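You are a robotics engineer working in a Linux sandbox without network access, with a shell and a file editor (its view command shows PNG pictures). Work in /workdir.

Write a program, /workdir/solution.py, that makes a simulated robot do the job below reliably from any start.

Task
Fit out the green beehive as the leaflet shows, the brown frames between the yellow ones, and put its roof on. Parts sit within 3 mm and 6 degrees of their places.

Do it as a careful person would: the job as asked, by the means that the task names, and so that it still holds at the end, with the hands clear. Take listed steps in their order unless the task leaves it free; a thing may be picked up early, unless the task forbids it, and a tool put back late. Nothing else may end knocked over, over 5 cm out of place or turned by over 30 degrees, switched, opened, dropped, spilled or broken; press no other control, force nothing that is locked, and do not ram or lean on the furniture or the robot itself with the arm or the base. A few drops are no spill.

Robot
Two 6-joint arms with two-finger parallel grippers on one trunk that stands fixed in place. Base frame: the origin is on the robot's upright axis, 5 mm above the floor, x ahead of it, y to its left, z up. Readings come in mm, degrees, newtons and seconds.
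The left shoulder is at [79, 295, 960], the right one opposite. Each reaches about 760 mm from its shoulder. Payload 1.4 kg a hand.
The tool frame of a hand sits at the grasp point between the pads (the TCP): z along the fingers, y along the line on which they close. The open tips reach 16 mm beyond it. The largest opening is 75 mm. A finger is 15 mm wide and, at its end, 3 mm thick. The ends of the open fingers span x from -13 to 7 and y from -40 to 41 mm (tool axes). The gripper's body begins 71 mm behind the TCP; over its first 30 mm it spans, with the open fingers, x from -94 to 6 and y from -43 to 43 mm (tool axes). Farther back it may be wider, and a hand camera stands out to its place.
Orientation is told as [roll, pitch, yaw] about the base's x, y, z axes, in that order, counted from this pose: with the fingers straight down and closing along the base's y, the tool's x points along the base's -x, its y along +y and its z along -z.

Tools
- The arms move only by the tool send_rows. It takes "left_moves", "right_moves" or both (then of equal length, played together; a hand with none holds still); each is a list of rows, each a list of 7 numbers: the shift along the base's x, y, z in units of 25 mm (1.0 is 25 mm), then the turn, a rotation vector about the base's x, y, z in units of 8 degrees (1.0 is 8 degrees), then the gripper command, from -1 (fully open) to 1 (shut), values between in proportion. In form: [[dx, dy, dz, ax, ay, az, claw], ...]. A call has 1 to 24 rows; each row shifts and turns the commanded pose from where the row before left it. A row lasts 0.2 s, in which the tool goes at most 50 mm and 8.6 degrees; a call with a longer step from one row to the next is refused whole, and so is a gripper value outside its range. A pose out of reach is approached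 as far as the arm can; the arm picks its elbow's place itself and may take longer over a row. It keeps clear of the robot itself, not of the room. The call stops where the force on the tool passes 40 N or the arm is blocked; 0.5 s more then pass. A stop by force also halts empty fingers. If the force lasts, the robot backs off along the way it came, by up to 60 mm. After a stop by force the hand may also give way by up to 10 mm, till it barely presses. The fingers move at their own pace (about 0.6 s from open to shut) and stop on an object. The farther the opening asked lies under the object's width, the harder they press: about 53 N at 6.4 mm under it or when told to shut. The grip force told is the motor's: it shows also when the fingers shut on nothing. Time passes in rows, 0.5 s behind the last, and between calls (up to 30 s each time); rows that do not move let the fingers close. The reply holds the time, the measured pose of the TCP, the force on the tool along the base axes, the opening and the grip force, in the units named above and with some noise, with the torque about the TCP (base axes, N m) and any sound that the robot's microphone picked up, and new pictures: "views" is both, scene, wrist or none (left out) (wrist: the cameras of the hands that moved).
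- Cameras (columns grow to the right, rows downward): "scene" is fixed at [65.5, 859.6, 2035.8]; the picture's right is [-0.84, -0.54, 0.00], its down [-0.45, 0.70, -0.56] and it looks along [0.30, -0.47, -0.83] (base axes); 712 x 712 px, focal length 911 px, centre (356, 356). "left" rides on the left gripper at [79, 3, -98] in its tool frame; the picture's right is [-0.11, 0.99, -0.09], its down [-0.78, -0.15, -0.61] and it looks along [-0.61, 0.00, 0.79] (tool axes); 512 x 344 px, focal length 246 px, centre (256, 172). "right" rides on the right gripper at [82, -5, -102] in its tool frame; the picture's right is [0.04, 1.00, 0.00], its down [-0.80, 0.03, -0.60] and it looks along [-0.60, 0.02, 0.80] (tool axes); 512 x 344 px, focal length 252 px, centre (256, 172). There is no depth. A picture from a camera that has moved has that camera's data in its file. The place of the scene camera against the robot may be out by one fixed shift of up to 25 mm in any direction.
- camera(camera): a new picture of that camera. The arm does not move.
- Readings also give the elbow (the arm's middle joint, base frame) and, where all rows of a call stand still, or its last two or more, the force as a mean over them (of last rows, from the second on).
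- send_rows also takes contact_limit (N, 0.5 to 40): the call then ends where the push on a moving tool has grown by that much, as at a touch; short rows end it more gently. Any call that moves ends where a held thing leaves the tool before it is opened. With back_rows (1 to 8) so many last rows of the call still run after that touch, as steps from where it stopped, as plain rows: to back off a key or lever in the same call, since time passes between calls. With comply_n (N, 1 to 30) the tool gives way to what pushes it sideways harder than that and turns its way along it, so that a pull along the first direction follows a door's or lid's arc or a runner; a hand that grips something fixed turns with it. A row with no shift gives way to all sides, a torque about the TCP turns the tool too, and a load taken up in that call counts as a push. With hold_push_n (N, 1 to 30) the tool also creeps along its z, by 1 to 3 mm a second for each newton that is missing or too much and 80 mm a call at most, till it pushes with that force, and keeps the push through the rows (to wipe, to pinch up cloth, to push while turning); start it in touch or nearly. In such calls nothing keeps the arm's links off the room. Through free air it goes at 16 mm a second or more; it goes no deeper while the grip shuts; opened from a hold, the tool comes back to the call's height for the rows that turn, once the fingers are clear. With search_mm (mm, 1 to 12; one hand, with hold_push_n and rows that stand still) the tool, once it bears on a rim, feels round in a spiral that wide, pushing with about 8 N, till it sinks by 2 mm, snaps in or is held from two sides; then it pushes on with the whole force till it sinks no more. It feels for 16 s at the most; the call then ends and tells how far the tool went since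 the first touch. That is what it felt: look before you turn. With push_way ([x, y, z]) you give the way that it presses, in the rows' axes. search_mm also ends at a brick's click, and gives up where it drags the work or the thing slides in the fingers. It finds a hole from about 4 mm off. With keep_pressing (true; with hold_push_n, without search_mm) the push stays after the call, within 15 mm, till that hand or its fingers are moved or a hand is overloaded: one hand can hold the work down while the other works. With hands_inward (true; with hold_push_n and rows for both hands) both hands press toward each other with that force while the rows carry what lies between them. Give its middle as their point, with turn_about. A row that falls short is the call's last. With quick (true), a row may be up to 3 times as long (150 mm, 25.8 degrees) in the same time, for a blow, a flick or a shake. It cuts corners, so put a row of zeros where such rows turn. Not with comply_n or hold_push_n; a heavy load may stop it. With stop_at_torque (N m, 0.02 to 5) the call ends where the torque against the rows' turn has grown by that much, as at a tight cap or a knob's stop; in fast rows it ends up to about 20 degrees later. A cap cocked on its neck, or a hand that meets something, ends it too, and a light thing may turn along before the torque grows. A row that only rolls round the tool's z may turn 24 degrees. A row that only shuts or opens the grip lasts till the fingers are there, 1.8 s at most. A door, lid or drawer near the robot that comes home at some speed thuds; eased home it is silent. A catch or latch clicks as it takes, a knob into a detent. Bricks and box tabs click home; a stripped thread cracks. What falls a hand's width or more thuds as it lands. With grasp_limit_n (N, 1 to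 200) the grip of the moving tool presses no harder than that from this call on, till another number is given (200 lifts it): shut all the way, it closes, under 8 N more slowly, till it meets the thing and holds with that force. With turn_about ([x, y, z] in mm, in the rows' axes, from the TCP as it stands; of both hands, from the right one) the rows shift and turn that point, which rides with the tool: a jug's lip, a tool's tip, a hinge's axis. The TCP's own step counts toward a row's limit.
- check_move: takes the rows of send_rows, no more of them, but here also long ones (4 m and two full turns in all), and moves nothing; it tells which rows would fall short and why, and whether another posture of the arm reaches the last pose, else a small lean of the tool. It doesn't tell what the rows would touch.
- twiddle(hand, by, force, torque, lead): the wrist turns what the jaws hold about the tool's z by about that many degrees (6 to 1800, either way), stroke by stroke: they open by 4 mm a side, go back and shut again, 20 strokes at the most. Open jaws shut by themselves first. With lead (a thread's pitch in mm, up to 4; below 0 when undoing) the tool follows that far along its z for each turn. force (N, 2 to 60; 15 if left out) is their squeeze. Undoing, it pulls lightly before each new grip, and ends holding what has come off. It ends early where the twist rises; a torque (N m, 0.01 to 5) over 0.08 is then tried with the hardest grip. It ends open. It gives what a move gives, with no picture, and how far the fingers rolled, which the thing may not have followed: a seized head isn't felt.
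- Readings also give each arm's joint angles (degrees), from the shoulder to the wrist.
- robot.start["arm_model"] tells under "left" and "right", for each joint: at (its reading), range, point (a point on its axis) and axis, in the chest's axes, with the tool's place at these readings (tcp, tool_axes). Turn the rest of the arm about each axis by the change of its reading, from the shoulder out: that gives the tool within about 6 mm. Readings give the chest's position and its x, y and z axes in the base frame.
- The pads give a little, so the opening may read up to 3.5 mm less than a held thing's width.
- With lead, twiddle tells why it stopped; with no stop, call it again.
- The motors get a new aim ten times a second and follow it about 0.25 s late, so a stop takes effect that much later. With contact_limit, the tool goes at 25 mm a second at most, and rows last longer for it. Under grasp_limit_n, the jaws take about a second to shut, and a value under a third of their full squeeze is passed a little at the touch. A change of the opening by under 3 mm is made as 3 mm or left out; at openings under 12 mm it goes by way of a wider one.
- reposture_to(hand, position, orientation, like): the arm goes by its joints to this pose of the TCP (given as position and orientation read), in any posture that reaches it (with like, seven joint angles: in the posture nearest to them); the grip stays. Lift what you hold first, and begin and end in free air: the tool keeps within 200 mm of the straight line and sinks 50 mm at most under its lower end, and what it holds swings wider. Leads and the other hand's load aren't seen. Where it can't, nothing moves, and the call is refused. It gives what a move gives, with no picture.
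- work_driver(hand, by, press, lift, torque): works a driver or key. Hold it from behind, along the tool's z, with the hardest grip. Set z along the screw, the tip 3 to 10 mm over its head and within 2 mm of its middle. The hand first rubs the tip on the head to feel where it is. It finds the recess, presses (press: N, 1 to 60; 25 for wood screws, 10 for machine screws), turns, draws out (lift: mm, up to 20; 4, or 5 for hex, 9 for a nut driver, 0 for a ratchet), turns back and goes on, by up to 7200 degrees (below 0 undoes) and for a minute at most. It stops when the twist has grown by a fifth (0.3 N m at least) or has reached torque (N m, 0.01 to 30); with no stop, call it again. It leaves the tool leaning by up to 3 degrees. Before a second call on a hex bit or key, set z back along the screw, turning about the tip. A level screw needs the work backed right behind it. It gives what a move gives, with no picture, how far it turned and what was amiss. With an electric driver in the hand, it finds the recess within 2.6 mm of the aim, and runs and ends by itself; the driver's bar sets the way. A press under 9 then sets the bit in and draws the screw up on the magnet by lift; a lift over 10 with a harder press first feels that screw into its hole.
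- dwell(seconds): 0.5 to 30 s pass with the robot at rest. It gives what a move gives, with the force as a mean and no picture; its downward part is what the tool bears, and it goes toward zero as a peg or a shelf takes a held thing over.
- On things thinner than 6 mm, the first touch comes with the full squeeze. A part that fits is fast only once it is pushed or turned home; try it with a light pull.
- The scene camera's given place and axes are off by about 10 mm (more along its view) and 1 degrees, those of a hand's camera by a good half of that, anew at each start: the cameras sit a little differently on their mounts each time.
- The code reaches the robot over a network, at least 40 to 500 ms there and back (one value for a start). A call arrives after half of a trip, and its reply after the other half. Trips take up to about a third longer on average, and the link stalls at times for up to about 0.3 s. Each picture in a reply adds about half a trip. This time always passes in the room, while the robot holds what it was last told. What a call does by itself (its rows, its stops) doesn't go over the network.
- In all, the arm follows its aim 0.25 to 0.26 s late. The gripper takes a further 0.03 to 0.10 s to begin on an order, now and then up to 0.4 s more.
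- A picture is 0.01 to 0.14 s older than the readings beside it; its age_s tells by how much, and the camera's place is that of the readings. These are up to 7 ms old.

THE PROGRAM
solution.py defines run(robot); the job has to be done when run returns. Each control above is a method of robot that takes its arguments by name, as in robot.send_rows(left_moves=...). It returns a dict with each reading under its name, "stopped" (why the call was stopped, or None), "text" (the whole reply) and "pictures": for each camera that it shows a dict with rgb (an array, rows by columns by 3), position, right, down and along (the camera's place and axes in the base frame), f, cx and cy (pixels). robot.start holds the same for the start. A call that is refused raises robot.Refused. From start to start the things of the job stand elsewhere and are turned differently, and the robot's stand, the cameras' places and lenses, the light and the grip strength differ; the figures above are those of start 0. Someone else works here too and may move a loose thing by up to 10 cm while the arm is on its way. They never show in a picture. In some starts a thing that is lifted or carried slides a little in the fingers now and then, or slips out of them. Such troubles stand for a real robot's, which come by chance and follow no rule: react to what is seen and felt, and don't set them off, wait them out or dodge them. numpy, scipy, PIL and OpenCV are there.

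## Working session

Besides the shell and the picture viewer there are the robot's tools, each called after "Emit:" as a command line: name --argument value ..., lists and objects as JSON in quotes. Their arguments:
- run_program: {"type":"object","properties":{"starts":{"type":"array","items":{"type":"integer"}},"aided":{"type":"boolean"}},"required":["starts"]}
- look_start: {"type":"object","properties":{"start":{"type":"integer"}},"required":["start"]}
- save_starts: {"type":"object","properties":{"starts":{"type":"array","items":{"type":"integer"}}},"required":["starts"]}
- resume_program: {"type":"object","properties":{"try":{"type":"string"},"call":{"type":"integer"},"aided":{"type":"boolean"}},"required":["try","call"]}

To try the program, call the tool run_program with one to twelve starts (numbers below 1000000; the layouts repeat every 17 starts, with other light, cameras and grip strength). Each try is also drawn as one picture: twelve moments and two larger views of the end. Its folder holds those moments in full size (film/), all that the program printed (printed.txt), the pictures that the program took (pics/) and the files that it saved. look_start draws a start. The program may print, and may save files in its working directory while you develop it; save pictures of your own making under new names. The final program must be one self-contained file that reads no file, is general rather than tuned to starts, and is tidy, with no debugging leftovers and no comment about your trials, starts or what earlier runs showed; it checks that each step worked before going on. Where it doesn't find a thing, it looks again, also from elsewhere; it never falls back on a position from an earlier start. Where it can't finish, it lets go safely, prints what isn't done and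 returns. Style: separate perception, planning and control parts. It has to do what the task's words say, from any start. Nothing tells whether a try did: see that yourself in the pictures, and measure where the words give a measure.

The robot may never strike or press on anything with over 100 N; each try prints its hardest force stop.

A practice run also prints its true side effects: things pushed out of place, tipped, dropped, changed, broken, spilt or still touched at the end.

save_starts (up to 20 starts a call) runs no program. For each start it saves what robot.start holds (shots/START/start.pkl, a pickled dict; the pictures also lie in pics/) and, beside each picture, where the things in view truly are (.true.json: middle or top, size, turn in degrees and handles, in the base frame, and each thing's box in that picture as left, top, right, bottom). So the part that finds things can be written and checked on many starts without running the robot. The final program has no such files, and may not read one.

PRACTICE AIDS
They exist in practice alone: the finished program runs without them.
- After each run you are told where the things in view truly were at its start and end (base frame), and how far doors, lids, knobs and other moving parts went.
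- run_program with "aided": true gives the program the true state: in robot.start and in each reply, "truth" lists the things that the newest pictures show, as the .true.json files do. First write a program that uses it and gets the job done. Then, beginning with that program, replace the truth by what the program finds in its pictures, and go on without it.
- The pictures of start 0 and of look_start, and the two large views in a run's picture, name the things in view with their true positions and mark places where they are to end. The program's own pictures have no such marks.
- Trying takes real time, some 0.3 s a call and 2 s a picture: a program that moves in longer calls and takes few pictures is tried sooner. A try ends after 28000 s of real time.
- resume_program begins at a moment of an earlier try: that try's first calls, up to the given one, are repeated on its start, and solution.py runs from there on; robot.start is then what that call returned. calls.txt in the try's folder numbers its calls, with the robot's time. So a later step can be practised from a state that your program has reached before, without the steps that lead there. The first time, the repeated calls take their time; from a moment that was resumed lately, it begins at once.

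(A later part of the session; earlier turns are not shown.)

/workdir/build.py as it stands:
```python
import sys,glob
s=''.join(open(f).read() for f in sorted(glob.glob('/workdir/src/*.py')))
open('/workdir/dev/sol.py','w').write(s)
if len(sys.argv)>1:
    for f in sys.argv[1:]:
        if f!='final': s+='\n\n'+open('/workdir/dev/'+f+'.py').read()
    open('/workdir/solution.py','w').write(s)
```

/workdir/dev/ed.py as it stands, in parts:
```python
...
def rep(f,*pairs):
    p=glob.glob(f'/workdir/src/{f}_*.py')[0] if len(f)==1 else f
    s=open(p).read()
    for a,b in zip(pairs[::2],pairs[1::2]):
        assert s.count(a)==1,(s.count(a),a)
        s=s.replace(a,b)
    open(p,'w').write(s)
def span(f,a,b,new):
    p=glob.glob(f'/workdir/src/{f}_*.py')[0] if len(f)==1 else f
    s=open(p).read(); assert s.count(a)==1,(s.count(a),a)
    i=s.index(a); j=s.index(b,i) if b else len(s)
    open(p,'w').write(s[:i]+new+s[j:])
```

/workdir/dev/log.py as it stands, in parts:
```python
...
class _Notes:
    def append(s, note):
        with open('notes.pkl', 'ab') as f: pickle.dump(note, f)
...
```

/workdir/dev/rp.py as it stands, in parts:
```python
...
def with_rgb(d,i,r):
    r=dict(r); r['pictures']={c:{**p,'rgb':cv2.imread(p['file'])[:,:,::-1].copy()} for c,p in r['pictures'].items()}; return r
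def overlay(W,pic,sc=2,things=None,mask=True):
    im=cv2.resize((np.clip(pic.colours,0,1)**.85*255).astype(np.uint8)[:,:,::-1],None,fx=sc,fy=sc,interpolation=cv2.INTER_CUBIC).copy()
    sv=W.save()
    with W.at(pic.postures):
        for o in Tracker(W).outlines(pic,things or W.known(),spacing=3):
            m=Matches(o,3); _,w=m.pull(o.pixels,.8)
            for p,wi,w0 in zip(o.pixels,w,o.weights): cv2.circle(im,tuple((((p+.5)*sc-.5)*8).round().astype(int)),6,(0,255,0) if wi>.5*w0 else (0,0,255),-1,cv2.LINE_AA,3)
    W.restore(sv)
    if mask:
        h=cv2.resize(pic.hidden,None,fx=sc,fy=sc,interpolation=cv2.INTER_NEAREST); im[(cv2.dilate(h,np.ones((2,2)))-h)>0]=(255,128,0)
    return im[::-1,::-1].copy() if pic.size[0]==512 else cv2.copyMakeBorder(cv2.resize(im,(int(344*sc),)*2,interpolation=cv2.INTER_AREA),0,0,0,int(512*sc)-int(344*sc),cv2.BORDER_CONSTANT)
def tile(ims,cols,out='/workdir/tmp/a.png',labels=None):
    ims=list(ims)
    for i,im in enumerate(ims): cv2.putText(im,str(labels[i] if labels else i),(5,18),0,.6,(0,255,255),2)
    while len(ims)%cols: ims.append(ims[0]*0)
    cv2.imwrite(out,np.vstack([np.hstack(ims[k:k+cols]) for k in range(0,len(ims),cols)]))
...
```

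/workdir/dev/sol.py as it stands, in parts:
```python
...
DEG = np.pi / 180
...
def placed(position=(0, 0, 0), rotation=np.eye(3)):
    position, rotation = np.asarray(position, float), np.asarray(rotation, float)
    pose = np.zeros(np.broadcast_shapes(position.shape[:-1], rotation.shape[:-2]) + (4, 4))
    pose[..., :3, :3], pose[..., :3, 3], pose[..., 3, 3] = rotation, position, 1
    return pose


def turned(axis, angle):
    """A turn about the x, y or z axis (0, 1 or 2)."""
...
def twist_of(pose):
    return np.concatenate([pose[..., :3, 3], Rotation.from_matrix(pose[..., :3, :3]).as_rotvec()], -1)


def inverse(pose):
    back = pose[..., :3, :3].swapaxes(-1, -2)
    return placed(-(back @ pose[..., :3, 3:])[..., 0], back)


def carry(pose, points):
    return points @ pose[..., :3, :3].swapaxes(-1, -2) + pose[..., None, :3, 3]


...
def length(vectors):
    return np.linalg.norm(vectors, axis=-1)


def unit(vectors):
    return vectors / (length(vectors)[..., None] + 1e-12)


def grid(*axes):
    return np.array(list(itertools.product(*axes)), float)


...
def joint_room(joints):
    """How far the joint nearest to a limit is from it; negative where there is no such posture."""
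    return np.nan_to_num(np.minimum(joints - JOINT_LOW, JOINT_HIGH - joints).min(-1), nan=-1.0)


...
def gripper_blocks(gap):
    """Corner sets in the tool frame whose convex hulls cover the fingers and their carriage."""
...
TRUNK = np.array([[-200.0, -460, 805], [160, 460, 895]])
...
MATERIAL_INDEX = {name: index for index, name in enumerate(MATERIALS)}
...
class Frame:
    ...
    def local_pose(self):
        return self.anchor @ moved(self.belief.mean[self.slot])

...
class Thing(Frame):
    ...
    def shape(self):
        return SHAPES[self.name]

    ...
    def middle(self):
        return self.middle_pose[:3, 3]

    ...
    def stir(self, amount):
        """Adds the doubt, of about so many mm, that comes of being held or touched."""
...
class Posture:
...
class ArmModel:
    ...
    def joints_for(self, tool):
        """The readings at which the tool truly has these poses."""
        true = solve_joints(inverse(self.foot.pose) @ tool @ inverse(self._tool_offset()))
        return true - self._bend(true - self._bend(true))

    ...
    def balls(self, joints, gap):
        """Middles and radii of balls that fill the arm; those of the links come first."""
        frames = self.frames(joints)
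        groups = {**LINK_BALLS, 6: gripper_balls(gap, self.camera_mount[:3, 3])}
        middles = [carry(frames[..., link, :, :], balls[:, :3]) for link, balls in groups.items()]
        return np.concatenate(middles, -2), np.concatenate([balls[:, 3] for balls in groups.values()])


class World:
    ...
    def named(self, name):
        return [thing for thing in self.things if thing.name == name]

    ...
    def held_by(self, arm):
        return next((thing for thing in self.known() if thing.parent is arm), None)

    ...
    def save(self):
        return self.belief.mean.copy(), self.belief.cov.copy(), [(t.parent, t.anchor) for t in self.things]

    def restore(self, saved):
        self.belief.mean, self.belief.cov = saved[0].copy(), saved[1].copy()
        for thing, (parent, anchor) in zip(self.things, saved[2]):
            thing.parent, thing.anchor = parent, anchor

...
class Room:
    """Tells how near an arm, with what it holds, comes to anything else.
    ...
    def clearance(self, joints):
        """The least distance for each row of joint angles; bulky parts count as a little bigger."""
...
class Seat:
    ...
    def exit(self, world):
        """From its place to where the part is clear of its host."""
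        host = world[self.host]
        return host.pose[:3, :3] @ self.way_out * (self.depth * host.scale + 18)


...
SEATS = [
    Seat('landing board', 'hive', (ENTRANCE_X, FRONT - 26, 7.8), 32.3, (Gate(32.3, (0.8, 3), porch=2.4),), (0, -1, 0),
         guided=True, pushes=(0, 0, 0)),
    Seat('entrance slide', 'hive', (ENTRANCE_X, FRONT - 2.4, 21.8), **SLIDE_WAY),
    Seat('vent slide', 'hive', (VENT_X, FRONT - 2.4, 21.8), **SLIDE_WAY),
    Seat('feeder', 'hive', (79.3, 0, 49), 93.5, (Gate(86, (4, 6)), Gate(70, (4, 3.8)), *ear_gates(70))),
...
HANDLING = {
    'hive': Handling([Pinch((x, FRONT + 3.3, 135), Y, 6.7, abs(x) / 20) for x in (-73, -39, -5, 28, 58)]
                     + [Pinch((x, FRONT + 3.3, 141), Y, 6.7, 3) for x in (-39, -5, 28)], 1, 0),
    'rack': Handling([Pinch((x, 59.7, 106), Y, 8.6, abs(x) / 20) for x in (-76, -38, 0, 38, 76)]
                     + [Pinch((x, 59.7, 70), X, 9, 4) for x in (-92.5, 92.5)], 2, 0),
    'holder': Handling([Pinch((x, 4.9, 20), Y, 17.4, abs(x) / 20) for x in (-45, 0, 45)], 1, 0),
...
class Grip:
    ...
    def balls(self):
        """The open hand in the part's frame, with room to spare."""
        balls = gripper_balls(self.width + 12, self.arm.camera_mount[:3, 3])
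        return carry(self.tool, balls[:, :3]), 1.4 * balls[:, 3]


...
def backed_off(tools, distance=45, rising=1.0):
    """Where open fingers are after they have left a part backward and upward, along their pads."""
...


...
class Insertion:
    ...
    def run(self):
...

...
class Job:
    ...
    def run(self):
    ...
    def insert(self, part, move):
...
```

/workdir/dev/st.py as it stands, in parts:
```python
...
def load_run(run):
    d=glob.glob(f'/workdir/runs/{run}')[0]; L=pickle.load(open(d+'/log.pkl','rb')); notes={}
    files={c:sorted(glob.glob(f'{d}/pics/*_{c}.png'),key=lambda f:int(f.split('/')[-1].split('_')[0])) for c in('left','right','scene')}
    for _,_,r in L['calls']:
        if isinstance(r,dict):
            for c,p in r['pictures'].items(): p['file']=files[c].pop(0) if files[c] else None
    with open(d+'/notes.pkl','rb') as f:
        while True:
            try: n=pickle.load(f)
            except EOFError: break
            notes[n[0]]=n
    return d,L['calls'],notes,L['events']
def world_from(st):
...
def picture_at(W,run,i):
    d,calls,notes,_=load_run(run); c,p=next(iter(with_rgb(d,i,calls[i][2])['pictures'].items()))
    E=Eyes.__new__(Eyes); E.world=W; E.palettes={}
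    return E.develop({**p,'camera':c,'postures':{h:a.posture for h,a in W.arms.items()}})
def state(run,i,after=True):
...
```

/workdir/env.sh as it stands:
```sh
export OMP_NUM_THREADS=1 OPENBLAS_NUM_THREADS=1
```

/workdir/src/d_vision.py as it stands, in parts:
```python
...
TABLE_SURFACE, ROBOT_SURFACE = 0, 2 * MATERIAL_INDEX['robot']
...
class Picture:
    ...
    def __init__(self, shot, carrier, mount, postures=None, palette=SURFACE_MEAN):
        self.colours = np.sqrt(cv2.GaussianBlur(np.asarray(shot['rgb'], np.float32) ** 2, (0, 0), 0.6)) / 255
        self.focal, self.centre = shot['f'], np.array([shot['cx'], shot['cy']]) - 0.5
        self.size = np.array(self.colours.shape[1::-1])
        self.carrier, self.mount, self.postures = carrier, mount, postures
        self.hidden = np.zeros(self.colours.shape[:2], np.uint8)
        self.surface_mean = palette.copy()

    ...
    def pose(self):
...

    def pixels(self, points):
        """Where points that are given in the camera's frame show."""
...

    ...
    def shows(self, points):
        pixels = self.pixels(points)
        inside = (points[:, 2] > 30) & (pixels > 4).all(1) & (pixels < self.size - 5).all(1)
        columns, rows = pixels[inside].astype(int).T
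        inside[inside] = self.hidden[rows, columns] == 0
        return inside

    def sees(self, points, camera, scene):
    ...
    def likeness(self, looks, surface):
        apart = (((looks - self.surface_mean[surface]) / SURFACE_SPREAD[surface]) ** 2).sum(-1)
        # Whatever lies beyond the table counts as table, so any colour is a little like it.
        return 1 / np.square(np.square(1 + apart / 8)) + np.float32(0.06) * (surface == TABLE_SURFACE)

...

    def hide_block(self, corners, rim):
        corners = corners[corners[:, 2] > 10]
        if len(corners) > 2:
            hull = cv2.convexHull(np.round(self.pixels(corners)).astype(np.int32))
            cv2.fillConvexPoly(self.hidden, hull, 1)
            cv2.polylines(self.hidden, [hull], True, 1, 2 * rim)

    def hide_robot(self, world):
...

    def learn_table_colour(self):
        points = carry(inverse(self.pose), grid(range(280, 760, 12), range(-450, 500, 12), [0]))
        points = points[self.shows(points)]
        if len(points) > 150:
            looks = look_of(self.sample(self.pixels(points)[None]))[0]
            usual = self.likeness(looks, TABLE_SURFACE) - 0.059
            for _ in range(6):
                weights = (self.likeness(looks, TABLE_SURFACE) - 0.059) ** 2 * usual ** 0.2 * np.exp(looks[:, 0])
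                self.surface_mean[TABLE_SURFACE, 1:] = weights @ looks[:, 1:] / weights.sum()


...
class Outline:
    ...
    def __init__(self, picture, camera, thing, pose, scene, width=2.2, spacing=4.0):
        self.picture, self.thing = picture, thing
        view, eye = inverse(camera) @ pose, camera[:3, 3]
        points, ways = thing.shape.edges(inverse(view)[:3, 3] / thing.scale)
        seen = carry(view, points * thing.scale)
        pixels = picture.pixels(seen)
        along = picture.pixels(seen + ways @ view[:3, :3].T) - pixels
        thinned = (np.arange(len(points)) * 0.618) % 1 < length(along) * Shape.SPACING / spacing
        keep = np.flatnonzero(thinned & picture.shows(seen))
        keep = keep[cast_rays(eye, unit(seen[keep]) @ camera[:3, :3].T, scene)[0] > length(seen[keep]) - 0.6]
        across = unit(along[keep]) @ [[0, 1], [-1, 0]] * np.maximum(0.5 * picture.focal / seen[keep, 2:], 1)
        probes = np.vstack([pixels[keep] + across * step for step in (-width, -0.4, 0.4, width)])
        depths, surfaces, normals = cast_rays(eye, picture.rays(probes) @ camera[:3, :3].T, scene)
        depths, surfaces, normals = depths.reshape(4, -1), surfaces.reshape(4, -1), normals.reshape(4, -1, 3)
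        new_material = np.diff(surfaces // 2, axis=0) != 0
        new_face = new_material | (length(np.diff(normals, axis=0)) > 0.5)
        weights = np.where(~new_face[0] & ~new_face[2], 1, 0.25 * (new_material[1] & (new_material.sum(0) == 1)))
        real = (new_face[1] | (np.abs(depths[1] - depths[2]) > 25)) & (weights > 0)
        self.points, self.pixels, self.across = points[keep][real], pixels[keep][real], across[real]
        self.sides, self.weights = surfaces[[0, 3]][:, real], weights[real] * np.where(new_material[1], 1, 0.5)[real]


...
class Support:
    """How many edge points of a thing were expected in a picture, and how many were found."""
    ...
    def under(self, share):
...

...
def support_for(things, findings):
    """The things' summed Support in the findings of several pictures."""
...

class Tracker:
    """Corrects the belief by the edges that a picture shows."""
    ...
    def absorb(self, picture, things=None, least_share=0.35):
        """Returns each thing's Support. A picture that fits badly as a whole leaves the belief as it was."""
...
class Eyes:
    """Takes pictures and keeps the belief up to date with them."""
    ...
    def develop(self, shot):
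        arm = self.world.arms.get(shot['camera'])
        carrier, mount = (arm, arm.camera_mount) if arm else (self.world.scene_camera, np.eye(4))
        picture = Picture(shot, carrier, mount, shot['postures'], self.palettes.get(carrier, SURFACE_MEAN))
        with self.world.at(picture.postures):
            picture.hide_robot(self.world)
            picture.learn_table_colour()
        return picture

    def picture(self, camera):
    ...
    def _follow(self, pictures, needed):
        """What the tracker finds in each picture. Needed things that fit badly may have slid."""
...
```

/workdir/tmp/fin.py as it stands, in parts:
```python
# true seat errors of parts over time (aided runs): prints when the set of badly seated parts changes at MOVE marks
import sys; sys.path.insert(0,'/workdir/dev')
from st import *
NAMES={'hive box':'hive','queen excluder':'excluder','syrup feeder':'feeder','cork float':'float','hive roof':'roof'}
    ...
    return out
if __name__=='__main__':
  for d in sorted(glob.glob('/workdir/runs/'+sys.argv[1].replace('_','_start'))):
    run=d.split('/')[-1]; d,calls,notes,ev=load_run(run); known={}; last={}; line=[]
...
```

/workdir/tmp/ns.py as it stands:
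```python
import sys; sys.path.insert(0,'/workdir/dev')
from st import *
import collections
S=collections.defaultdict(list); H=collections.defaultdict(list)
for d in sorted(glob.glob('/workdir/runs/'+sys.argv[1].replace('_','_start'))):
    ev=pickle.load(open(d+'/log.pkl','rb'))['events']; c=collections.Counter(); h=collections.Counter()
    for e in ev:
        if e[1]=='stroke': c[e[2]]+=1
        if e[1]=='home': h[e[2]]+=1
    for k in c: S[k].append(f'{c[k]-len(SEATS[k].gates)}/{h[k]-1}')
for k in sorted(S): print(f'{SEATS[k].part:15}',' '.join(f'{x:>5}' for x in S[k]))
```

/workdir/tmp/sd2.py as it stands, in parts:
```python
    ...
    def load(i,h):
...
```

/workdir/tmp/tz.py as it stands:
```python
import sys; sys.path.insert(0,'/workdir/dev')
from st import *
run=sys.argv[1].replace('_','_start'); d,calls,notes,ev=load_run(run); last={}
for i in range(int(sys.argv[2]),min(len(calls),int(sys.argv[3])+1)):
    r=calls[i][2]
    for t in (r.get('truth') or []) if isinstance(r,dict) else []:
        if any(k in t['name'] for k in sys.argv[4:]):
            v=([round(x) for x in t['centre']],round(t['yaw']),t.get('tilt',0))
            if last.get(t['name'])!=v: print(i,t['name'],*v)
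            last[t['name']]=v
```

```bash
cd /workdir; . ./env.sh; cat dev/rp.py | head -12; cat > tmp/bm.py <<'E'
# replay of logged looks with a held part near the hive: support and error against truth. usage: bm.py tag 'runs' every amount
import sys; sys.path.insert(0,'/workdir/dev'); sys.path.insert(0,'/workdir/tmp')
from st import *
from fin import NAMES
from multiprocessing import Pool
def looks(run):
    d,calls,notes,ev=load_run(run); groups={}
    for i in sorted(notes): groups.setdefault(notes[i][2],[]).append(i)
    return list(groups.values())
def setup(run,idx):
    d,calls,notes,ev=load_run(run); W=world_from(pickle.loads(zlib.decompress(notes[idx[0]][2]))); pics=[]
    E=Eyes.__new__(Eyes); E.world=W; E.palettes={}; E.tracker=Tracker(W)
    for i in idx:
        c,p=next(iter(with_rgb(d,i,calls[i][2])['pictures'].items()))
        pics.append(E.develop({**p,'camera':c,'postures':{h:Posture(**q) for h,q in notes[i][4].items()}})); pics[-1].surface_mean=notes[i][5]
    truth={}
    for i in range(max(idx[0]-3,0),idx[-1]+1):
        tr=isinstance(calls[i][2],dict) and calls[i][2].get('truth') or []
        for n in {t['name'] for t in tr}: truth[NAMES.get(n,n)]=[t for t in tr if t['name']==n]
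    return W,E,pics,truth
def error(W,part,truth):
    if part.name not in truth or 'hive' not in truth: return np.full(4,np.nan)
    h=truth['hive'][0]; H=placed(np.array(h['centre'],float))@turned(2,h['yaw']*DEG)
    b=carry(inverse(W['hive'].middle_pose),part.middle[None])[0]
    return min((np.r_[b-carry(inverse(H),np.array([t['centre']],float))[0],np.degrees(np.arccos(min(part.pose[2,2],1)))-t.get('tilt',0)] for t in truth[part.name]),key=lambda e:length(e[:3]))
def one(run):
    out=[]; rnd=np.random.default_rng(1); k=0
    for idx in looks(run):
        if len(idx)!=2: continue
        k+=1
        if k%EVERY: continue
        W,E,pics,truth=setup(run,idx); part=next((t for t in W.things if isinstance(t.parent,ArmModel)),None)
        if part is None: continue
        if AMOUNT:
            c=W.belief.cov[part.slot,part.slot].copy(); part.stir(AMOUNT); W.belief.mean[part.slot]+=rnd.multivariate_normal(np.zeros(6),W.belief.cov[part.slot,part.slot]-c,check_valid='ignore')
            if HIDE: W.belief.cov[part.slot,part.slot]=c
        e0=error(W,part,truth); f=E._follow(pics,[part,W['hive']])
        out.append((run,idx[-1],part.name,e0,error(W,part,truth),[(x.get(part,Support()).share,x.get(part,Support()).expected) for x in f]))
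    load_run.cache_clear(); return out
if __name__=='__main__':
    runs=[d.split('/')[-1] for d in sorted(glob.glob('/workdir/runs/'+sys.argv[2].replace('_','_start')))]; EVERY=int(sys.argv[3]); AMOUNT=abs(float(sys.argv[4])); HIDE=float(sys.argv[4])<0
    with Pool(2) as p: R=sum(p.map(one,runs,1),[])
    pickle.dump(R,open(f'/workdir/tmp/bm_{sys.argv[1]}.pkl','wb'))
    for n in dict.fromkeys(r[2] for r in R):
        e=np.array([r[4] for r in R if r[2]==n]); s=np.array([r[5] for r in R if r[2]==n]); ok=np.isfinite(e[:,0]); e=e[ok]
        sh=lambda k:np.percentile(s[s[:,k,1]>8,k,0],(10,50)).round(2) if (s[:,k,1]>8).any() else ''
        print(f'{n:15}',len(ok),'own',sh(0),int(np.median(s[:,0,1])),'obs',sh(1),int(np.median(s[:,1,1])),*(('med',np.median(e,0).round(1),'mad',(1.25*np.abs(e-np.median(e,0)).clip(0,3).mean(0)).round(2),'gross',int((length(e)>4).sum())) if ok.any() else ()))
E
python build.py; time python tmp/bm.py a '018_[67]?' 2 1.5
```

```text
import sys,pickle,time,glob; sys.path.insert(0,'/workdir/dev')
from tworld import *
def calls_of(run):
    d=glob.glob(f'/workdir/runs/{run}')[0]; L=pickle.load(open(d+'/log.pkl','rb'))
    files={c:sorted(glob.glob(f'{d}/pics/*_{c}.png'),key=lambda f:int(f.split('/')[-1].split('_')[0])) for c in('left','right','scene')}
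    for _,_,r in L['calls']:
        if isinstance(r,dict):
            for c,p in r['pictures'].items(): p['file']=files[c].pop(0) if files[c] else None
    return d,L['calls'],L['notes']
def with_rgb(d,i,r):
    r=dict(r); r['pictures']={c:{**p,'rgb':cv2.imread(p['file'])[:,:,::-1].copy()} for c,p in r['pictures'].items()}; return r
def overlay(W,pic,sc=2,things=None,mask=True):
landing board   18 own [0.71 0.79] 60 obs [0.61 0.74] 10 med [ 0.8 -0.2 -0.1 -0.3] mad [0.65 0.82 0.8  0.52] gross 0
entrance slide  20 own [0.65 0.83] 65 obs [0.65 0.75] 11 med [ 0.1 -0.   0.1 -0.2] mad [0.65 0.99 0.79 0.78] gross 1
vent slide      17 own [0.62 0.8 ] 62 obs [0.66 0.73] 12 med [ 0.  -0.5 -0.2  0.3] mad [0.7  1.19 1.43 1.21] gross 1
feeder          60 own [0.69 0.77] 96 obs [0.57 0.71] 122 med [-0.4 -0.3  0.4  0.3] mad [0.8  0.88 0.59 0.47] gross 0
float           30 own [0.7  0.78] 98 obs [0.57 0.7 ] 39 med [0.1 0.5 0.3 0.2] mad [0.65 1.06 0.74 0.61] gross 0
excluder        30 own [0.68 0.73] 27 obs [0.62 0.7 ] 91 med [-0.2  0.3  0.2  0.4] mad [0.93 0.96 0.78 0.75] gross 4
brood frame     63 own [0.63 0.75] 10 obs [0.51 0.71] 72 med [0.2 0.  0.3 0.4] mad [0.95 0.99 1.   0.8 ] gross 6
honey frame     52 own [0.66 0.74] 16 obs [0.61 0.75] 60 med [0.2 0.5 0.5 0.5] mad [0.83 1.2  0.84 0.75] gross 6
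crown board     80 own [0.69 0.78] 197 obs [0.67 0.75] 117 med [ 0.2 -0.   0.1  0.2] mad [0.46 0.47 0.42 0.27] gross 0
feed bung       41 own [0.45 0.54] 35 obs [0.39 0.51] 6 med [  -0.6   -0.7    0.2 -172.8] mad [2.82 2.1  1.67 2.74] gross 30
cell plug       25 own [0.46 0.56] 30 obs [0.41 0.62] 4 med [-0.3  0.2 -0.1 -0.1] mad [0.34 0.61 1.1  0.97] gross 1
roof            21 own [0.42 0.71] 0 obs [0.79 0.83] 239 med [0.2 0.1 0.  0.2] mad [0.35 0.4  0.56 0.42] gross 0
real	2m36.644s
user	5m3.978s
sys	0m1.795s
```

```bash
cd /workdir; . ./env.sh; cat dev/ed.py; cd dev; python - <<'E'
from ed import rep, span
rep('d','''        self.hidden = np.zeros(self.colours.shape[:2], np.uint8)
''','''        self.robot_depths = np.full(self.colours.shape[:2], 1e7, np.float32)
''')
rep('d','''        inside = (points[:, 2] > 30) & (pixels > 4).all(1) & (pixels < self.size - 5).all(1)
        columns, rows = pixels[inside].astype(int).T
        inside[inside] = self.hidden[rows, columns] == 0
        return inside
''','''        return (points[:, 2] > 30) & (pixels > 4).all(1) & (pixels < self.size - 5).all(1) \\
            & (length(points) < self.depth_of_robot(pixels))

    def depth_of_robot(self, pixels):
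        columns, rows = np.clip(pixels, 0, self.size - 1).astype(int).T
        return self.robot_depths[rows, columns]
''')
span('d','    def hide_block(','    def learn_table_colour','''    def mark_robot(self, world):
        """Notes where the robot's own parts may show, and how near."""
        view, blocks = inverse(self.pose), [carry(world.base.pose, grid(*np.linspace(*TRUNK, 9).T))]
        for arm in world.arms.values():
            blocks += [carry(arm.pose, block) for block in gripper_blocks(arm.posture.gap)]
            middles, radii = arm.balls(arm.posture.joints, arm.posture.gap)
            ahead = (carry(view, middles)[:, 2] > 1.2 * radii) & (radii > (35 if arm is self.carrier else 11.5))
            blocks += list(middles[ahead, None] + 1.05 * radii[ahead, None, None] * unit(grid(*[(-1, 0, 1)] * 3)))
        blocks = [corners[corners[:, 2] > 10] for corners in (carry(view, block) for block in blocks)]
        for corners in sorted(filter(len, blocks), key=lambda corners: -length(corners).min()):
            hull = cv2.convexHull(np.round(self.pixels(corners)).astype(np.int32))
            cv2.fillConvexPoly(self.robot_depths, hull, length(corners).min())
            cv2.polylines(self.robot_depths, [hull], True, length(corners).min(), 6)

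''')
rep('d','picture.hide_robot(','picture.mark_robot(')
rep('d','''        depths, surfaces, normals = depths.reshape(4, -1), surfaces.reshape''','''        surfaces[picture.depth_of_robot(probes) < depths] = TABLE_SURFACE
        depths, surfaces, normals = depths.reshape(4, -1), surfaces.reshape''')
rep('d','# Whatever lies beyond the table counts as table, so any colour is a little like it.','# The room and the robot count as table, so any colour is a little like it.')
E
cd ..; grep -n "hidden" src/*.py dev/rp.py dev/tworld.py dev/mock.py dev/st.py; sed -i 's/pic.hidden>0/pic.robot_depths<1e6/; s/pic\.hidden/(pic.robot_depths<1e6)/' dev/rp.py; sed -i 's/        if part is None: continue/        if part is None or run=="018_start63" and idx[0]>1100: continue/' tmp/bm.py; python build.py; time python tmp/bm.py b '018_[67]?' 2 1.5
```

```text
import glob
def rep(f,*pairs):
    p=glob.glob(f'/workdir/src/{f}_*.py')[0] if len(f)==1 else f
    s=open(p).read()
    for a,b in zip(pairs[::2],pairs[1::2]):
        assert s.count(a)==1,(s.count(a),a)
        s=s.replace(a,b)
    open(p,'w').write(s)
def span(f,a,b,new):
    p=glob.glob(f'/workdir/src/{f}_*.py')[0] if len(f)==1 else f
    s=open(p).read(); assert s.count(a)==1,(s.count(a),a)
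    i=s.index(a); j=s.index(b,i) if b else len(s)
    open(p,'w').write(s[:i]+new+s[j:])
dev/rp.py:21:        h=cv2.resize(pic.hidden,None,fx=sc,fy=sc,interpolation=cv2.INTER_NEAREST); im[(cv2.dilate(h,np.ones((2,2)))-h)>0]=(255,128,0)
landing board   18 own [0.71 0.79] 66 obs [0.62 0.72] 11 med [ 0.8 -0.2 -0.1 -0.2] mad [0.64 0.82 0.78 0.42] gross 0
entrance slide  20 own [0.73 0.83] 63 obs [0.67 0.74] 11 med [ 0.1 -0.   0.1 -0.1] mad [0.63 1.02 0.83 0.7 ] gross 1
vent slide      17 own [0.6  0.81] 59 obs [0.65 0.73] 13 med [ 0.  -0.6 -0.1  0.4] mad [0.67 1.2  1.45 1.57] gross 2
feeder          60 own [0.69 0.76] 101 obs [0.57 0.72] 123 med [-0.4 -0.3  0.3  0.3] mad [0.79 0.87 0.59 0.42] gross 0
float           30 own [0.7  0.78] 97 obs [0.57 0.7 ] 39 med [0.1 0.5 0.3 0.2] mad [0.64 1.07 0.74 0.63] gross 0
excluder        30 own [0.67 0.73] 32 obs [0.63 0.71] 94 med [-0.2  0.4  0.2  0.3] mad [0.97 0.92 0.69 0.7 ] gross 4
brood frame     63 own [0.65 0.75] 20 obs [0.54 0.72] 74 med [0.3 0.  0.3 0.3] mad [0.94 1.01 1.   0.83] gross 6
honey frame     52 own [0.64 0.75] 23 obs [0.63 0.75] 62 med [0.2 0.6 0.5 0.5] mad [0.82 1.21 0.77 0.69] gross 7
crown board     80 own [0.7  0.78] 205 obs [0.67 0.75] 120 med [0.3 0.  0.1 0.2] mad [0.46 0.47 0.42 0.26] gross 0
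feed bung       12 own [0.58 0.67] 34 obs [0.49 0.61] 12 med [0.7 0.2 0.2 0.6] mad [0.61 0.59 0.54 1.32] gross 1
cell plug       25 own [0.47 0.56] 28 obs [0.49 0.59] 5 med [-0.3  0.2  0.  -0.1] mad [0.3  0.61 1.04 0.98] gross 1
roof            21 own [0.38 0.68] 0 obs [0.79 0.83] 233 med [0.2 0.1 0.  0.2] mad [0.35 0.41 0.56 0.4 ] gross 0
real	2m29.818s
user	4m28.396s
sys	0m2.353s
```

```bash
cd /workdir; . ./env.sh; sed -i 's/h=cv2.resize((pic.robot_depths<1e6),/h=cv2.resize((pic.robot_depths<1e6).astype(np.uint8),/' dev/rp.py; cat > tmp/bv.py <<'E'
# crops of replayed looks: bv.py R run:i[:name] ...  (both cameras)
import sys; sys.path.insert(0,'/workdir/tmp')
from bm import *
def crop(W,pic,t,R,S=150):
    s=carry(inverse(pic.pose),t.middle[None]); p=pic.pixels(s)[0]; sc=min(S/(R*pic.focal/s[0,2]),9); im=overlay(W,pic,sc,mask=True); im=cv2.copyMakeBorder(im,400,400,400,400,0)
    c=(pic.size*sc).astype(int)-((p+.5)*sc).astype(int); c=np.clip(c,-200,pic.size*sc+200).astype(int)+400; return im[c[1]-S:c[1]+S,c[0]-S:c[0]+S].copy()
if __name__=='__main__':
    ims=[];labels=[]; R=float(sys.argv[1])
    for a in sys.argv[2:]:
        run,i,*n=a.split(':'); run=run.replace('_','_start'); idx=max(g for g in looks(run) if g[0]<=int(i)); W,E,pics,truth=setup(run,idx)
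        part=min(W.named(n[0]),key=lambda t:min(length(t.middle-a.pose[:3,3]) for a in W.arms.values())) if n else next(t for t in W.things if isinstance(t.parent,ArmModel)); f=E._follow(pics,[part,W['hive']])
        for p,x in list(zip(pics,f))[R<0:]: ims.append(crop(W,p,part,abs(R)*(part.shape.radius if abs(R)<5 else 1))); s=x.get(part,Support()); labels.append(f'{a[4:11]} {s.share:.2f}/{s.expected:.0f} d{length(p.pose[:3,3]-part.middle):.0f}')
        print(a,error(W,part,truth).round(1))
    tile(ims,min(5 if R<0 else 4,len(ims)),labels=labels)
E
python - <<'E' > tmp/sel.txt
import pickle
R=pickle.load(open('/workdir/tmp/bm_b.pkl','rb')); seen={}
for r in R:
    if r[2] in('landing board','entrance slide','cell plug'): seen.setdefault(r[2],{})[r[0]]=r[0].replace('_start','_')+':'+str(r[1])
print(*[x for v in seen.values() for x in list(v.values())[:5]])
E
python tmp/bv.py -75 $(cat tmp/sel.txt) >/dev/null
```

```text
(no output)
```

View /workdir/tmp/a.png

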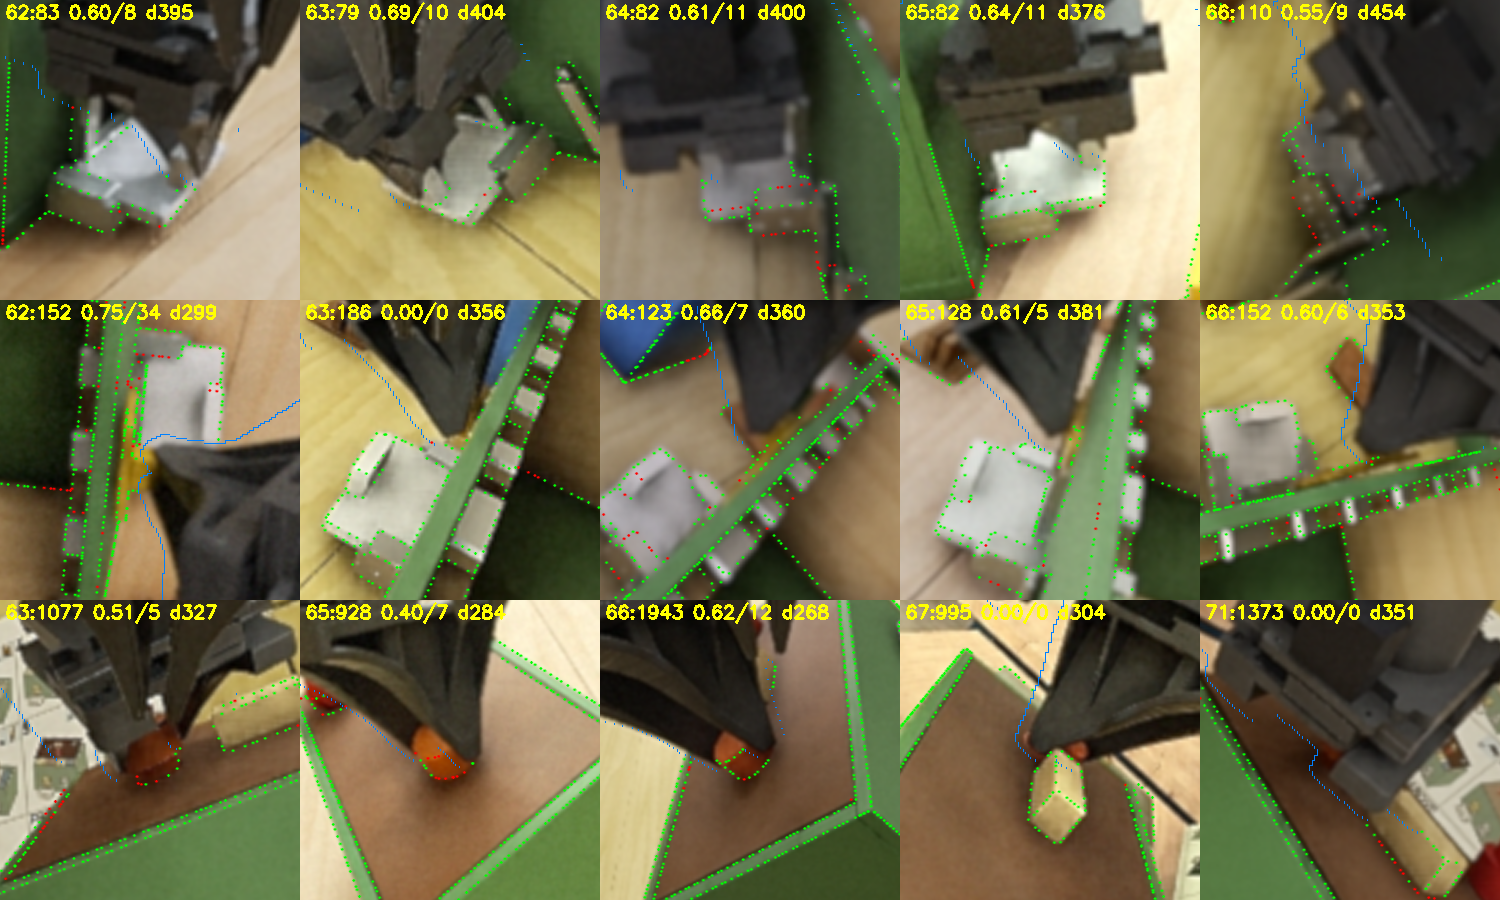

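```bash
cd /workdir; . ./env.sh; cd dev; python - <<'E'
from ed import rep, span
rep('d','''        # The room and the robot count as table, so any colour is a little like it.
        return 1 / np.square(np.square(1 + apart / 8)) + np.float32(0.06) * (surface == TABLE_SURFACE)
''','''        # The room and the robot count as table, so any colour is a little like it. Anything may lie in deep shade.
        anything = (surface == TABLE_SURFACE) | (looks[..., 0] < DEEP_SHADE)
        return 1 / np.square(np.square(1 + apart / 8)) + np.float32(0.06) * anything
''','''TABLE_SURFACE, ROBOT_SURFACE = 0, 2 * MATERIAL_INDEX['robot']
''','''TABLE_SURFACE, ROBOT_SURFACE = 0, 2 * MATERIAL_INDEX['robot']
DEEP_SHADE = -1.7
''','''        best = np.argsort(-evidence, 1)[:, :4]
''','''        self.lit = np.interp(colours.max((1, 2)), (0.1, 0.25), (0, 1))
        best = np.argsort(-evidence, 1)[:, :4]
''','''Support(outline.weights.sum(), weights.sum())''','''Support(outline.weights @ matches.lit, weights @ matches.lit)''',
'''"""How many edge points of a thing were expected in a picture, and how many were found."""''','''"""How many edge points of a thing were expected in the lit parts of a picture, and how many were found."""''')
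E
cd ..; python build.py; python tmp/bm.py c '018_[67]?' 2 1.5
cat > tmp/bj.py <<'E'
# all looks with a held part that fits badly: support and true error for each amount of stirring
import sys; sys.path.insert(0,'/workdir/tmp')
from bm import *
def one(run):
    out=[]; hive=None
    for idx in looks(run):
        d,calls,notes,ev=load_run(run); st=pickle.loads(zlib.decompress(notes[idx[0]][2]))
        if not any(isinstance(t[1],str) for t in st['things']) or run=="018_start63" and idx[0]>1100: continue
        W,E,pics,truth=setup(run,idx); part=next(t for t in W.things if isinstance(t.parent,ArmModel)); hive=truth.get('hive',hive)
        if hive: truth['hive']=hive
        start=W.save(); res=[]; p0=part.local_pose@placed(part.shape.middle)
        for amount in (0,3,10):
            W.restore(start); part.stir(amount); f=[E.tracker.absorb(p) for p in pics]; s=support_for([part],f); m=twist_of(inverse(p0)@part.local_pose@placed(part.shape.middle))
            res.append((s.share,s.expected,error(W,part,truth),length(m[:3]),length(m[3:])/DEG,[x.get(part,Support()) for x in f]))
            if amount==0 and not any(support_for([part],[x]).under(.62) for x in f) and not length(res[0][2])>6: break
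        out.append((run,idx[-1],part.name,res))
    load_run.cache_clear(); return out
if __name__=='__main__':
    runs=[d.split('/')[-1] for d in sorted(glob.glob('/workdir/runs/'+sys.argv[1].replace('_','_start')))]
    with Pool(2) as p: R=sum(p.map(one,runs,1),[])
    pickle.dump(R,open('/workdir/tmp/bj.pkl','wb')); print(len(R),sum(len(r[3])>1 for r in R))
    for run,i,n,res in R:
        if len(res)>1 and (max(r[0] for r in res)>res[0][0]+.05 or length(res[0][2])>6): print(run[9:],i,n[:6],*(f'| {s:.2f}/{e:.0f} e{length(err[:3]):.0f},{abs(err[3]):.0f} m{a:.0f},{b:.0f}' for s,e,err,a,b,_ in res))
E
(python tmp/bj.py '018_[67]?' > tmp/bj.txt 2>&1 &)
```

```text
landing board   18 own [0.71 0.8 ] 64 obs [0.62 0.72] 11 med [ 0.8 -0.1 -0.1 -0.2] mad [0.66 0.83 0.79 0.44] gross 0
entrance slide  20 own [0.77 0.84] 62 obs [0.68 0.75] 11 med [ 0.1 -0.   0.2 -0.1] mad [0.64 0.93 0.8  0.75] gross 1
vent slide      17 own [0.64 0.81] 58 obs [0.64 0.7 ] 14 med [ 0.  -0.1 -0.2  0.6] mad [0.82 1.33 1.34 1.63] gross 3
feeder          60 own [0.73 0.78] 100 obs [0.68 0.76] 97 med [-0.4 -0.3  0.4  0.3] mad [0.78 0.89 0.56 0.42] gross 0
float           30 own [0.76 0.8 ] 99 obs [0.6  0.74] 39 med [0.1 0.5 0.3 0.2] mad [0.67 1.06 0.74 0.58] gross 0
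excluder        30 own [0.69 0.75] 32 obs [0.69 0.78] 79 med [-0.1  0.4  0.3  0.3] mad [0.85 0.99 0.72 0.68] gross 3
brood frame     63 own [0.63 0.76] 20 obs [0.65 0.77] 73 med [ 0.4 -0.1  0.3  0.3] mad [0.95 0.88 0.92 0.71] gross 5
honey frame     52 own [0.68 0.77] 19 obs [0.64 0.77] 63 med [0.3 0.3 0.5 0.4] mad [0.86 1.09 0.9  0.65] gross 6
crown board     80 own [0.75 0.81] 200 obs [0.77 0.81] 116 med [ 0.3 -0.   0.1  0.2] mad [0.49 0.51 0.4  0.27] gross 0
feed bung       12 own [0.69 0.75] 32 obs [0.51 0.66] 11 med [0.6 0.1 0.2 0.1] mad [0.68 0.54 0.61 1.5 ] gross 1
cell plug       25 own [0.57 0.66] 28 obs [0.54 0.63] 5 med [-0.2  0.2  0.  -0.1] mad [0.32 0.61 1.01 0.85] gross 0
roof            21 own [0.51 0.71] 0 obs [0.82 0.83] 233 med [0.2 0.1 0.  0.2] mad [0.5  0.42 0.57 0.36] gross 0
```

```bash
cd /workdir; while pgrep -f tmp/bj.py >/dev/null; do sleep 5; done; wc -l tmp/bj.txt; head -70 tmp/bj.txt
```

```text
34 tmp/bj.txt
1398 58
62 263 feeder | 0.62/191 e2,2 m0,0 | 0.72/176 e1,0 m2,3 | 0.72/158 e9,1 m9,4
65 201 feeder | 0.55/277 e2,2 m2,2 | 0.63/277 e1,1 m3,1 | 0.71/249 e7,3 m9,6
65 869 feed b | 0.68/60 e2,7 m1,1 | 0.75/47 e3,8 m4,1 | 0.75/51 e3,7 m4,1
65 963 roof | 0.75/231 e1,0 m2,2 | 0.80/230 e0,0 m1,1 | 0.82/219 e1,0 m1,1
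66 281 feeder | 0.67/94 e2,1 m0,0 | 0.77/92 e2,0 m0,1 | 0.77/92 e2,1 m1,2
66 463 exclud | 0.57/36 e1,0 m0,0 | 0.67/18 e2,2 m2,2 | 0.75/18 e16,13 m16,12
66 466 exclud | 0.80/40 e7,7 m4,4 | 0.81/40 e6,6 m5,5 | 0.81/37 e3,3 m8,8
66 469 exclud | 0.80/36 e5,5 m2,2 | 0.80/36 e4,4 m3,3 | 0.16/57 e6,6 m0,0
66 472 exclud | 0.80/36 e4,5 m1,1 | 0.81/36 e3,4 m2,2 | 0.07/66 e5,6 m0,0
66 702 brood  | 0.66/53 e1,0 m0,0 | 0.68/53 e2,1 m2,1 | 0.72/55 e2,2 m3,3
66 711 brood  | 0.51/36 e3,2 m0,0 | 0.62/35 e7,2 m6,5 | 0.69/18 e12,6 m10,10
66 717 brood  | 0.04/69 e25,17 m0,0 | 0.03/70 e25,17 m0,0 | 0.01/67 e25,17 m0,0
66 721 brood  | 0.43/269 e17,10 m7,7 | 0.52/246 e22,1 m15,16 | 0.46/265 e14,10 m10,6
66 728 brood  | 0.56/375 e14,12 m1,0 | 0.55/382 e12,12 m3,3 | 0.64/382 e5,2 m9,14
66 733 brood  | 0.61/84 e2,1 m3,1 | 0.79/84 e2,0 m2,3 | 0.52/114 e10,10 m8,15
66 895 honey  | 0.31/92 e28,20 m0,0 | 0.42/103 e8,9 m26,13 | 0.51/106 e11,2 m32,20
66 899 honey  | 0.54/144 e22,8 m1,1 | 0.58/120 e4,9 m23,16 | 0.65/151 e5,5 m27,21
66 903 honey  | 0.64/117 e11,4 m1,0 | 0.77/59 e10,9 m3,14 | 0.78/90 e13,12 m4,17
66 906 honey  | 0.65/127 e12,3 m1,1 | 0.84/85 e3,1 m8,7 | 0.86/82 e2,0 m10,5
66 910 honey  | 0.51/60 e9,4 m2,2 | 0.72/62 e4,1 m8,2 | 0.69/44 e3,0 m10,6
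66 913 honey  | 0.54/79 e9,5 m1,1 | 0.78/81 e4,0 m7,5 | 0.79/64 e1,0 m8,5
66 1925 cell p | 0.62/23 e1,0 m0,1 | 0.67/24 e1,1 m0,3 | 0.64/19 e2,4 m0,3
67 416 float | 0.64/111 e1,1 m0,0 | 0.70/117 e1,1 m0,1 | 0.59/147 e1,3 m1,4
67 577 brood  | 0.50/55 e7,2 m1,1 | 0.73/52 e3,0 m9,5 | 0.59/33 e34,19 m30,28
67 584 brood  | 0.55/66 e9,1 m2,3 | 0.59/68 e10,4 m4,8 | 0.61/63 e13,6 m6,10
67 715 honey  | 0.58/99 e10,4 m1,1 | 0.79/98 e5,2 m4,1 | 0.79/103 e4,2 m5,1
67 718 honey  | 0.74/64 e8,3 m2,1 | 0.81/95 e3,1 m7,4 | 0.81/93 e2,0 m8,4
71 272 vent s | 0.59/55 e1,1 m1,1 | 0.59/56 e0,2 m1,2 | 0.83/83 e1,1 m2,2
71 361 feeder | 0.60/83 e1,0 m0,0 | 0.70/27 e1,1 m0,1 | 0.56/117 e2,2 m1,2
71 1373 cell p | 0.55/29 e1,0 m0,0 | 0.60/30 e1,1 m1,0 | 0.59/31 e4,6 m3,6
74 258 vent s | 0.75/67 e6,9 m4,9 | 0.76/67 e6,9 m4,10 | 0.76/94 e6,8 m5,11
74 262 vent s | 0.61/70 e5,3 m1,2 | 0.83/57 e3,1 m4,5 | 0.83/58 e3,1 m4,5
74 387 float | 0.79/130 e7,0 m0,0 | 0.80/130 e7,0 m0,0 | 0.79/130 e7,0 m0,0
```

```bash
cd /workdir; . ./env.sh; python - <<'E'
import sys; sys.path.insert(0,'/workdir/dev')
from st import *
for i in (1045,1095,1146):
    W,pic,_=state('018_start66',i); arm=W.arms['left']; part=W.held_by(arm); seat=SEATS[9]
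    for turn in HANDLING[part.name].turns:
        tool=seat.pose(W)@turn@inverse(part.local_pose); q=arm.joints_for(np.r_[placed(np.outer((0,.25,.5,.75,1),seat.exit(W)))@tool,backed_off(tool[None])])
        if np.isfinite(q).all(): print(i,arm.posture.gap,(joint_room(q)/DEG).round(),Room(W,arm,arm.posture.gap+4,poses={part:None}).clearance(q).round(1),(q[0]/DEG).round())
E
tmp/t 018_66 860 899 150 | grep -v lined; python tmp/tz.py 018_66 875 895 honey hive | tr '\n' '|' | sed 's/honey frame/h/g'
```

```text
864 stroke [0.3 2.0 4.6] [0.5 -0.3 -0.2] max 5.2 hive:86/84,77/399 float:-,7/26 brood:-,31/49 honey:-,75/38 brood:-,39/70
867 hover 6.2 aim [-0.7 -0.3] [1.0 0.5 12.1] [0.8 -0.4 -0.3] max 13.0 hive:87/89,80/402 float:-,7/26 brood:-,31/48 honey:-,77/40 brood:-,40/72
875 stroke [0.0 1.6 4.1] [0.5 -0.3 -0.1] max 4.6 hive:87/84,80/400 float:-,7/26 brood:-,32/47 honey:-,74/38 brood:-,40/69
878 hover 6.2 aim [ 1.2 -0.4] [0.7 0.6 10.7] [-0.0 -0.3 0.0] max 10.7 hive:88/417,79/402 float:-,6/25 brood:-,31/48 honey:-,80/40 brood:-,38/71
891 SETBACK the honey frame is not where it was
891 MOVE ('honey frame', 'l71 w17 [3.0 -11.5 105.3]', 7.0, 'seat')
895 lookout [ 22. 15. 85. 59. 5. -109.]
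899 SETBACK the honey frame is not where it was
899 MOVE ('honey frame', 'l57 w17 [0.9 -17.5 82.7]', 12.5, 'r52 w16 [0.0 30.5 93.7]')
875 hive box [518, -46, 797] -140 0|875 h [472, -330, 798] 81 0|875 h [520, -64, 809] -140 1|875 hive roof [719, 221, 759] -34 0|876 h [472, -330, 798] 81 0|876 h [519, -62, 816] -140 1|877 h [472, -330, 798] 81 0|877 h [519, -62, 816] -140 1|878 h [472, -330, 798] 81 0|878 h [519, -62, 816] -140 1|879 h [472, -330, 798] 81 0|879 h [519, -63, 819] -140 1|880 h [472, -330, 798] 81 0|880 h [519, -63, 819] -140 1|881 h [472, -330, 798] 81 0|881 h [519, -63, 819] -140 1|882 h [472, -330, 798] 81 0|882 h [519, -63, 819] -140 1|883 h [472, -330, 798] 81 0|883 h [519, -63, 819] -140 1|884 h [472, -330, 798] 81 0|884 h [519, -63, 819] -140 1|885 h [472, -330, 798] 81 0|885 h [519, -63, 819] -140 1|886 h [472, -330, 798] 81 0|886 h [519, -63, 819] -140 1|887 h [472, -330, 798] 81 0|887 h [518, -63, 819] -140 1|888 h [472, -330, 798] 81 0|888 h [518, -63, 807] -140 2|889 h [472, -330, 798] 81 0|889 h [519, -63, 806] -140 2|890 h [472, -330, 798] 81 0|890 h [519, -63, 806] -140 2|891 h [472, -330, 798] 81 0|891 h [517, -61, 966] -140 2|892 h [472, -330, 798] 81 0|892 h [517, -61, 966] -140 2|893 h [472, -330, 798] 81 0|893 h [517, -61, 966] -140 2|894 h [472, -330, 798] 81 0|894 h [519, -84, 949] -146 21|895 h [472, -330, 798] 81 0|895 h [519, -84, 949] -146 21|Traceback (most recent call last):
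  File "<stdin>", line 5, in <module>
AttributeError: 'NoneType' object has no attribute 'name'
```

```bash
cd /workdir; . ./env.sh; python - <<'E'
import sys; sys.path.insert(0,'/workdir/dev')
from st import *
for i in (1046,1096,1147):
    W,pic,_=state('018_start66',i); arm=W.arms['left']; part=W.held_by(arm); seat=SEATS[9]
    for turn in HANDLING[part.name].turns:
        tool=seat.pose(W)@turn@inverse(part.local_pose); q=arm.joints_for(np.r_[placed(np.outer((0,.25,.5,.75,1),seat.exit(W)))@tool,backed_off(tool[None])])
        if np.isfinite(q).any(): print(i,arm.posture.gap,(joint_room(q)/DEG).round(),Room(W,arm,arm.posture.gap+4,poses={part:None}).clearance(np.nan_to_num(q)).round(1),(q[0]/DEG).round())
E
python tmp/ns.py '018_[67]?' | cut -c1-300
```

```text
1046 16.3 [52. 49. 44. 38. 31. 52.] [-0.5 14.4 40.  40.  40.  23.6] [-25.  49.  74.  13. -19. -14.]
1096 16.3 [54. 51. 47. 41. 34. 53.] [-0.5 14.9 40.  40.  40.  24.6] [-25.  49.  76.   6. -19. -12.]
1147 16.3 [55. 52. 47. 42. 34. 54.] [-0.3 14.9 40.  40.  40.  24.6] [-25.  47.  77.  10. -18. -13.]
landing board    0/-1  0/-1  0/-1  0/-1  0/-1  0/-1  0/-1  1/-1
entrance slide   0/-1  0/-1  0/-1  0/-1  0/-1  3/-1  0/-1  0/-1
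vent slide       0/-1  0/-1  0/-1  0/-1  0/-1  0/-1  0/-1  0/-1
feeder           5/-1  1/-1  0/-1 11/-1  0/-1  1/-1  0/-1  0/-1
float            1/-1  0/-1  3/-1  1/-1  5/-1  0/-1  0/-1  0/-1
excluder         0/-1  0/-1  0/-1  3/-1  1/-1  0/-1
brood frame      0/-1  0/-1  0/-1  0/-1 10/-1
brood frame      0/-1  0/-1  5/-1  0/-1  4/-1
honey frame      1/-1  0/-1  7/-1  1/-1  0/-1
honey frame      0/-1  0/-1  0/-1  0/-1  0/-1
crown board      4/-1  1/-1 47/-1  0/-1 15/-1
feed bung       27/-1  0/-1  0/-1  1/-1  0/-1
cell plug        8/-1  1/-1  0/-1  0/-1  8/-1
roof            12/-1  0/-1  1/-1
```

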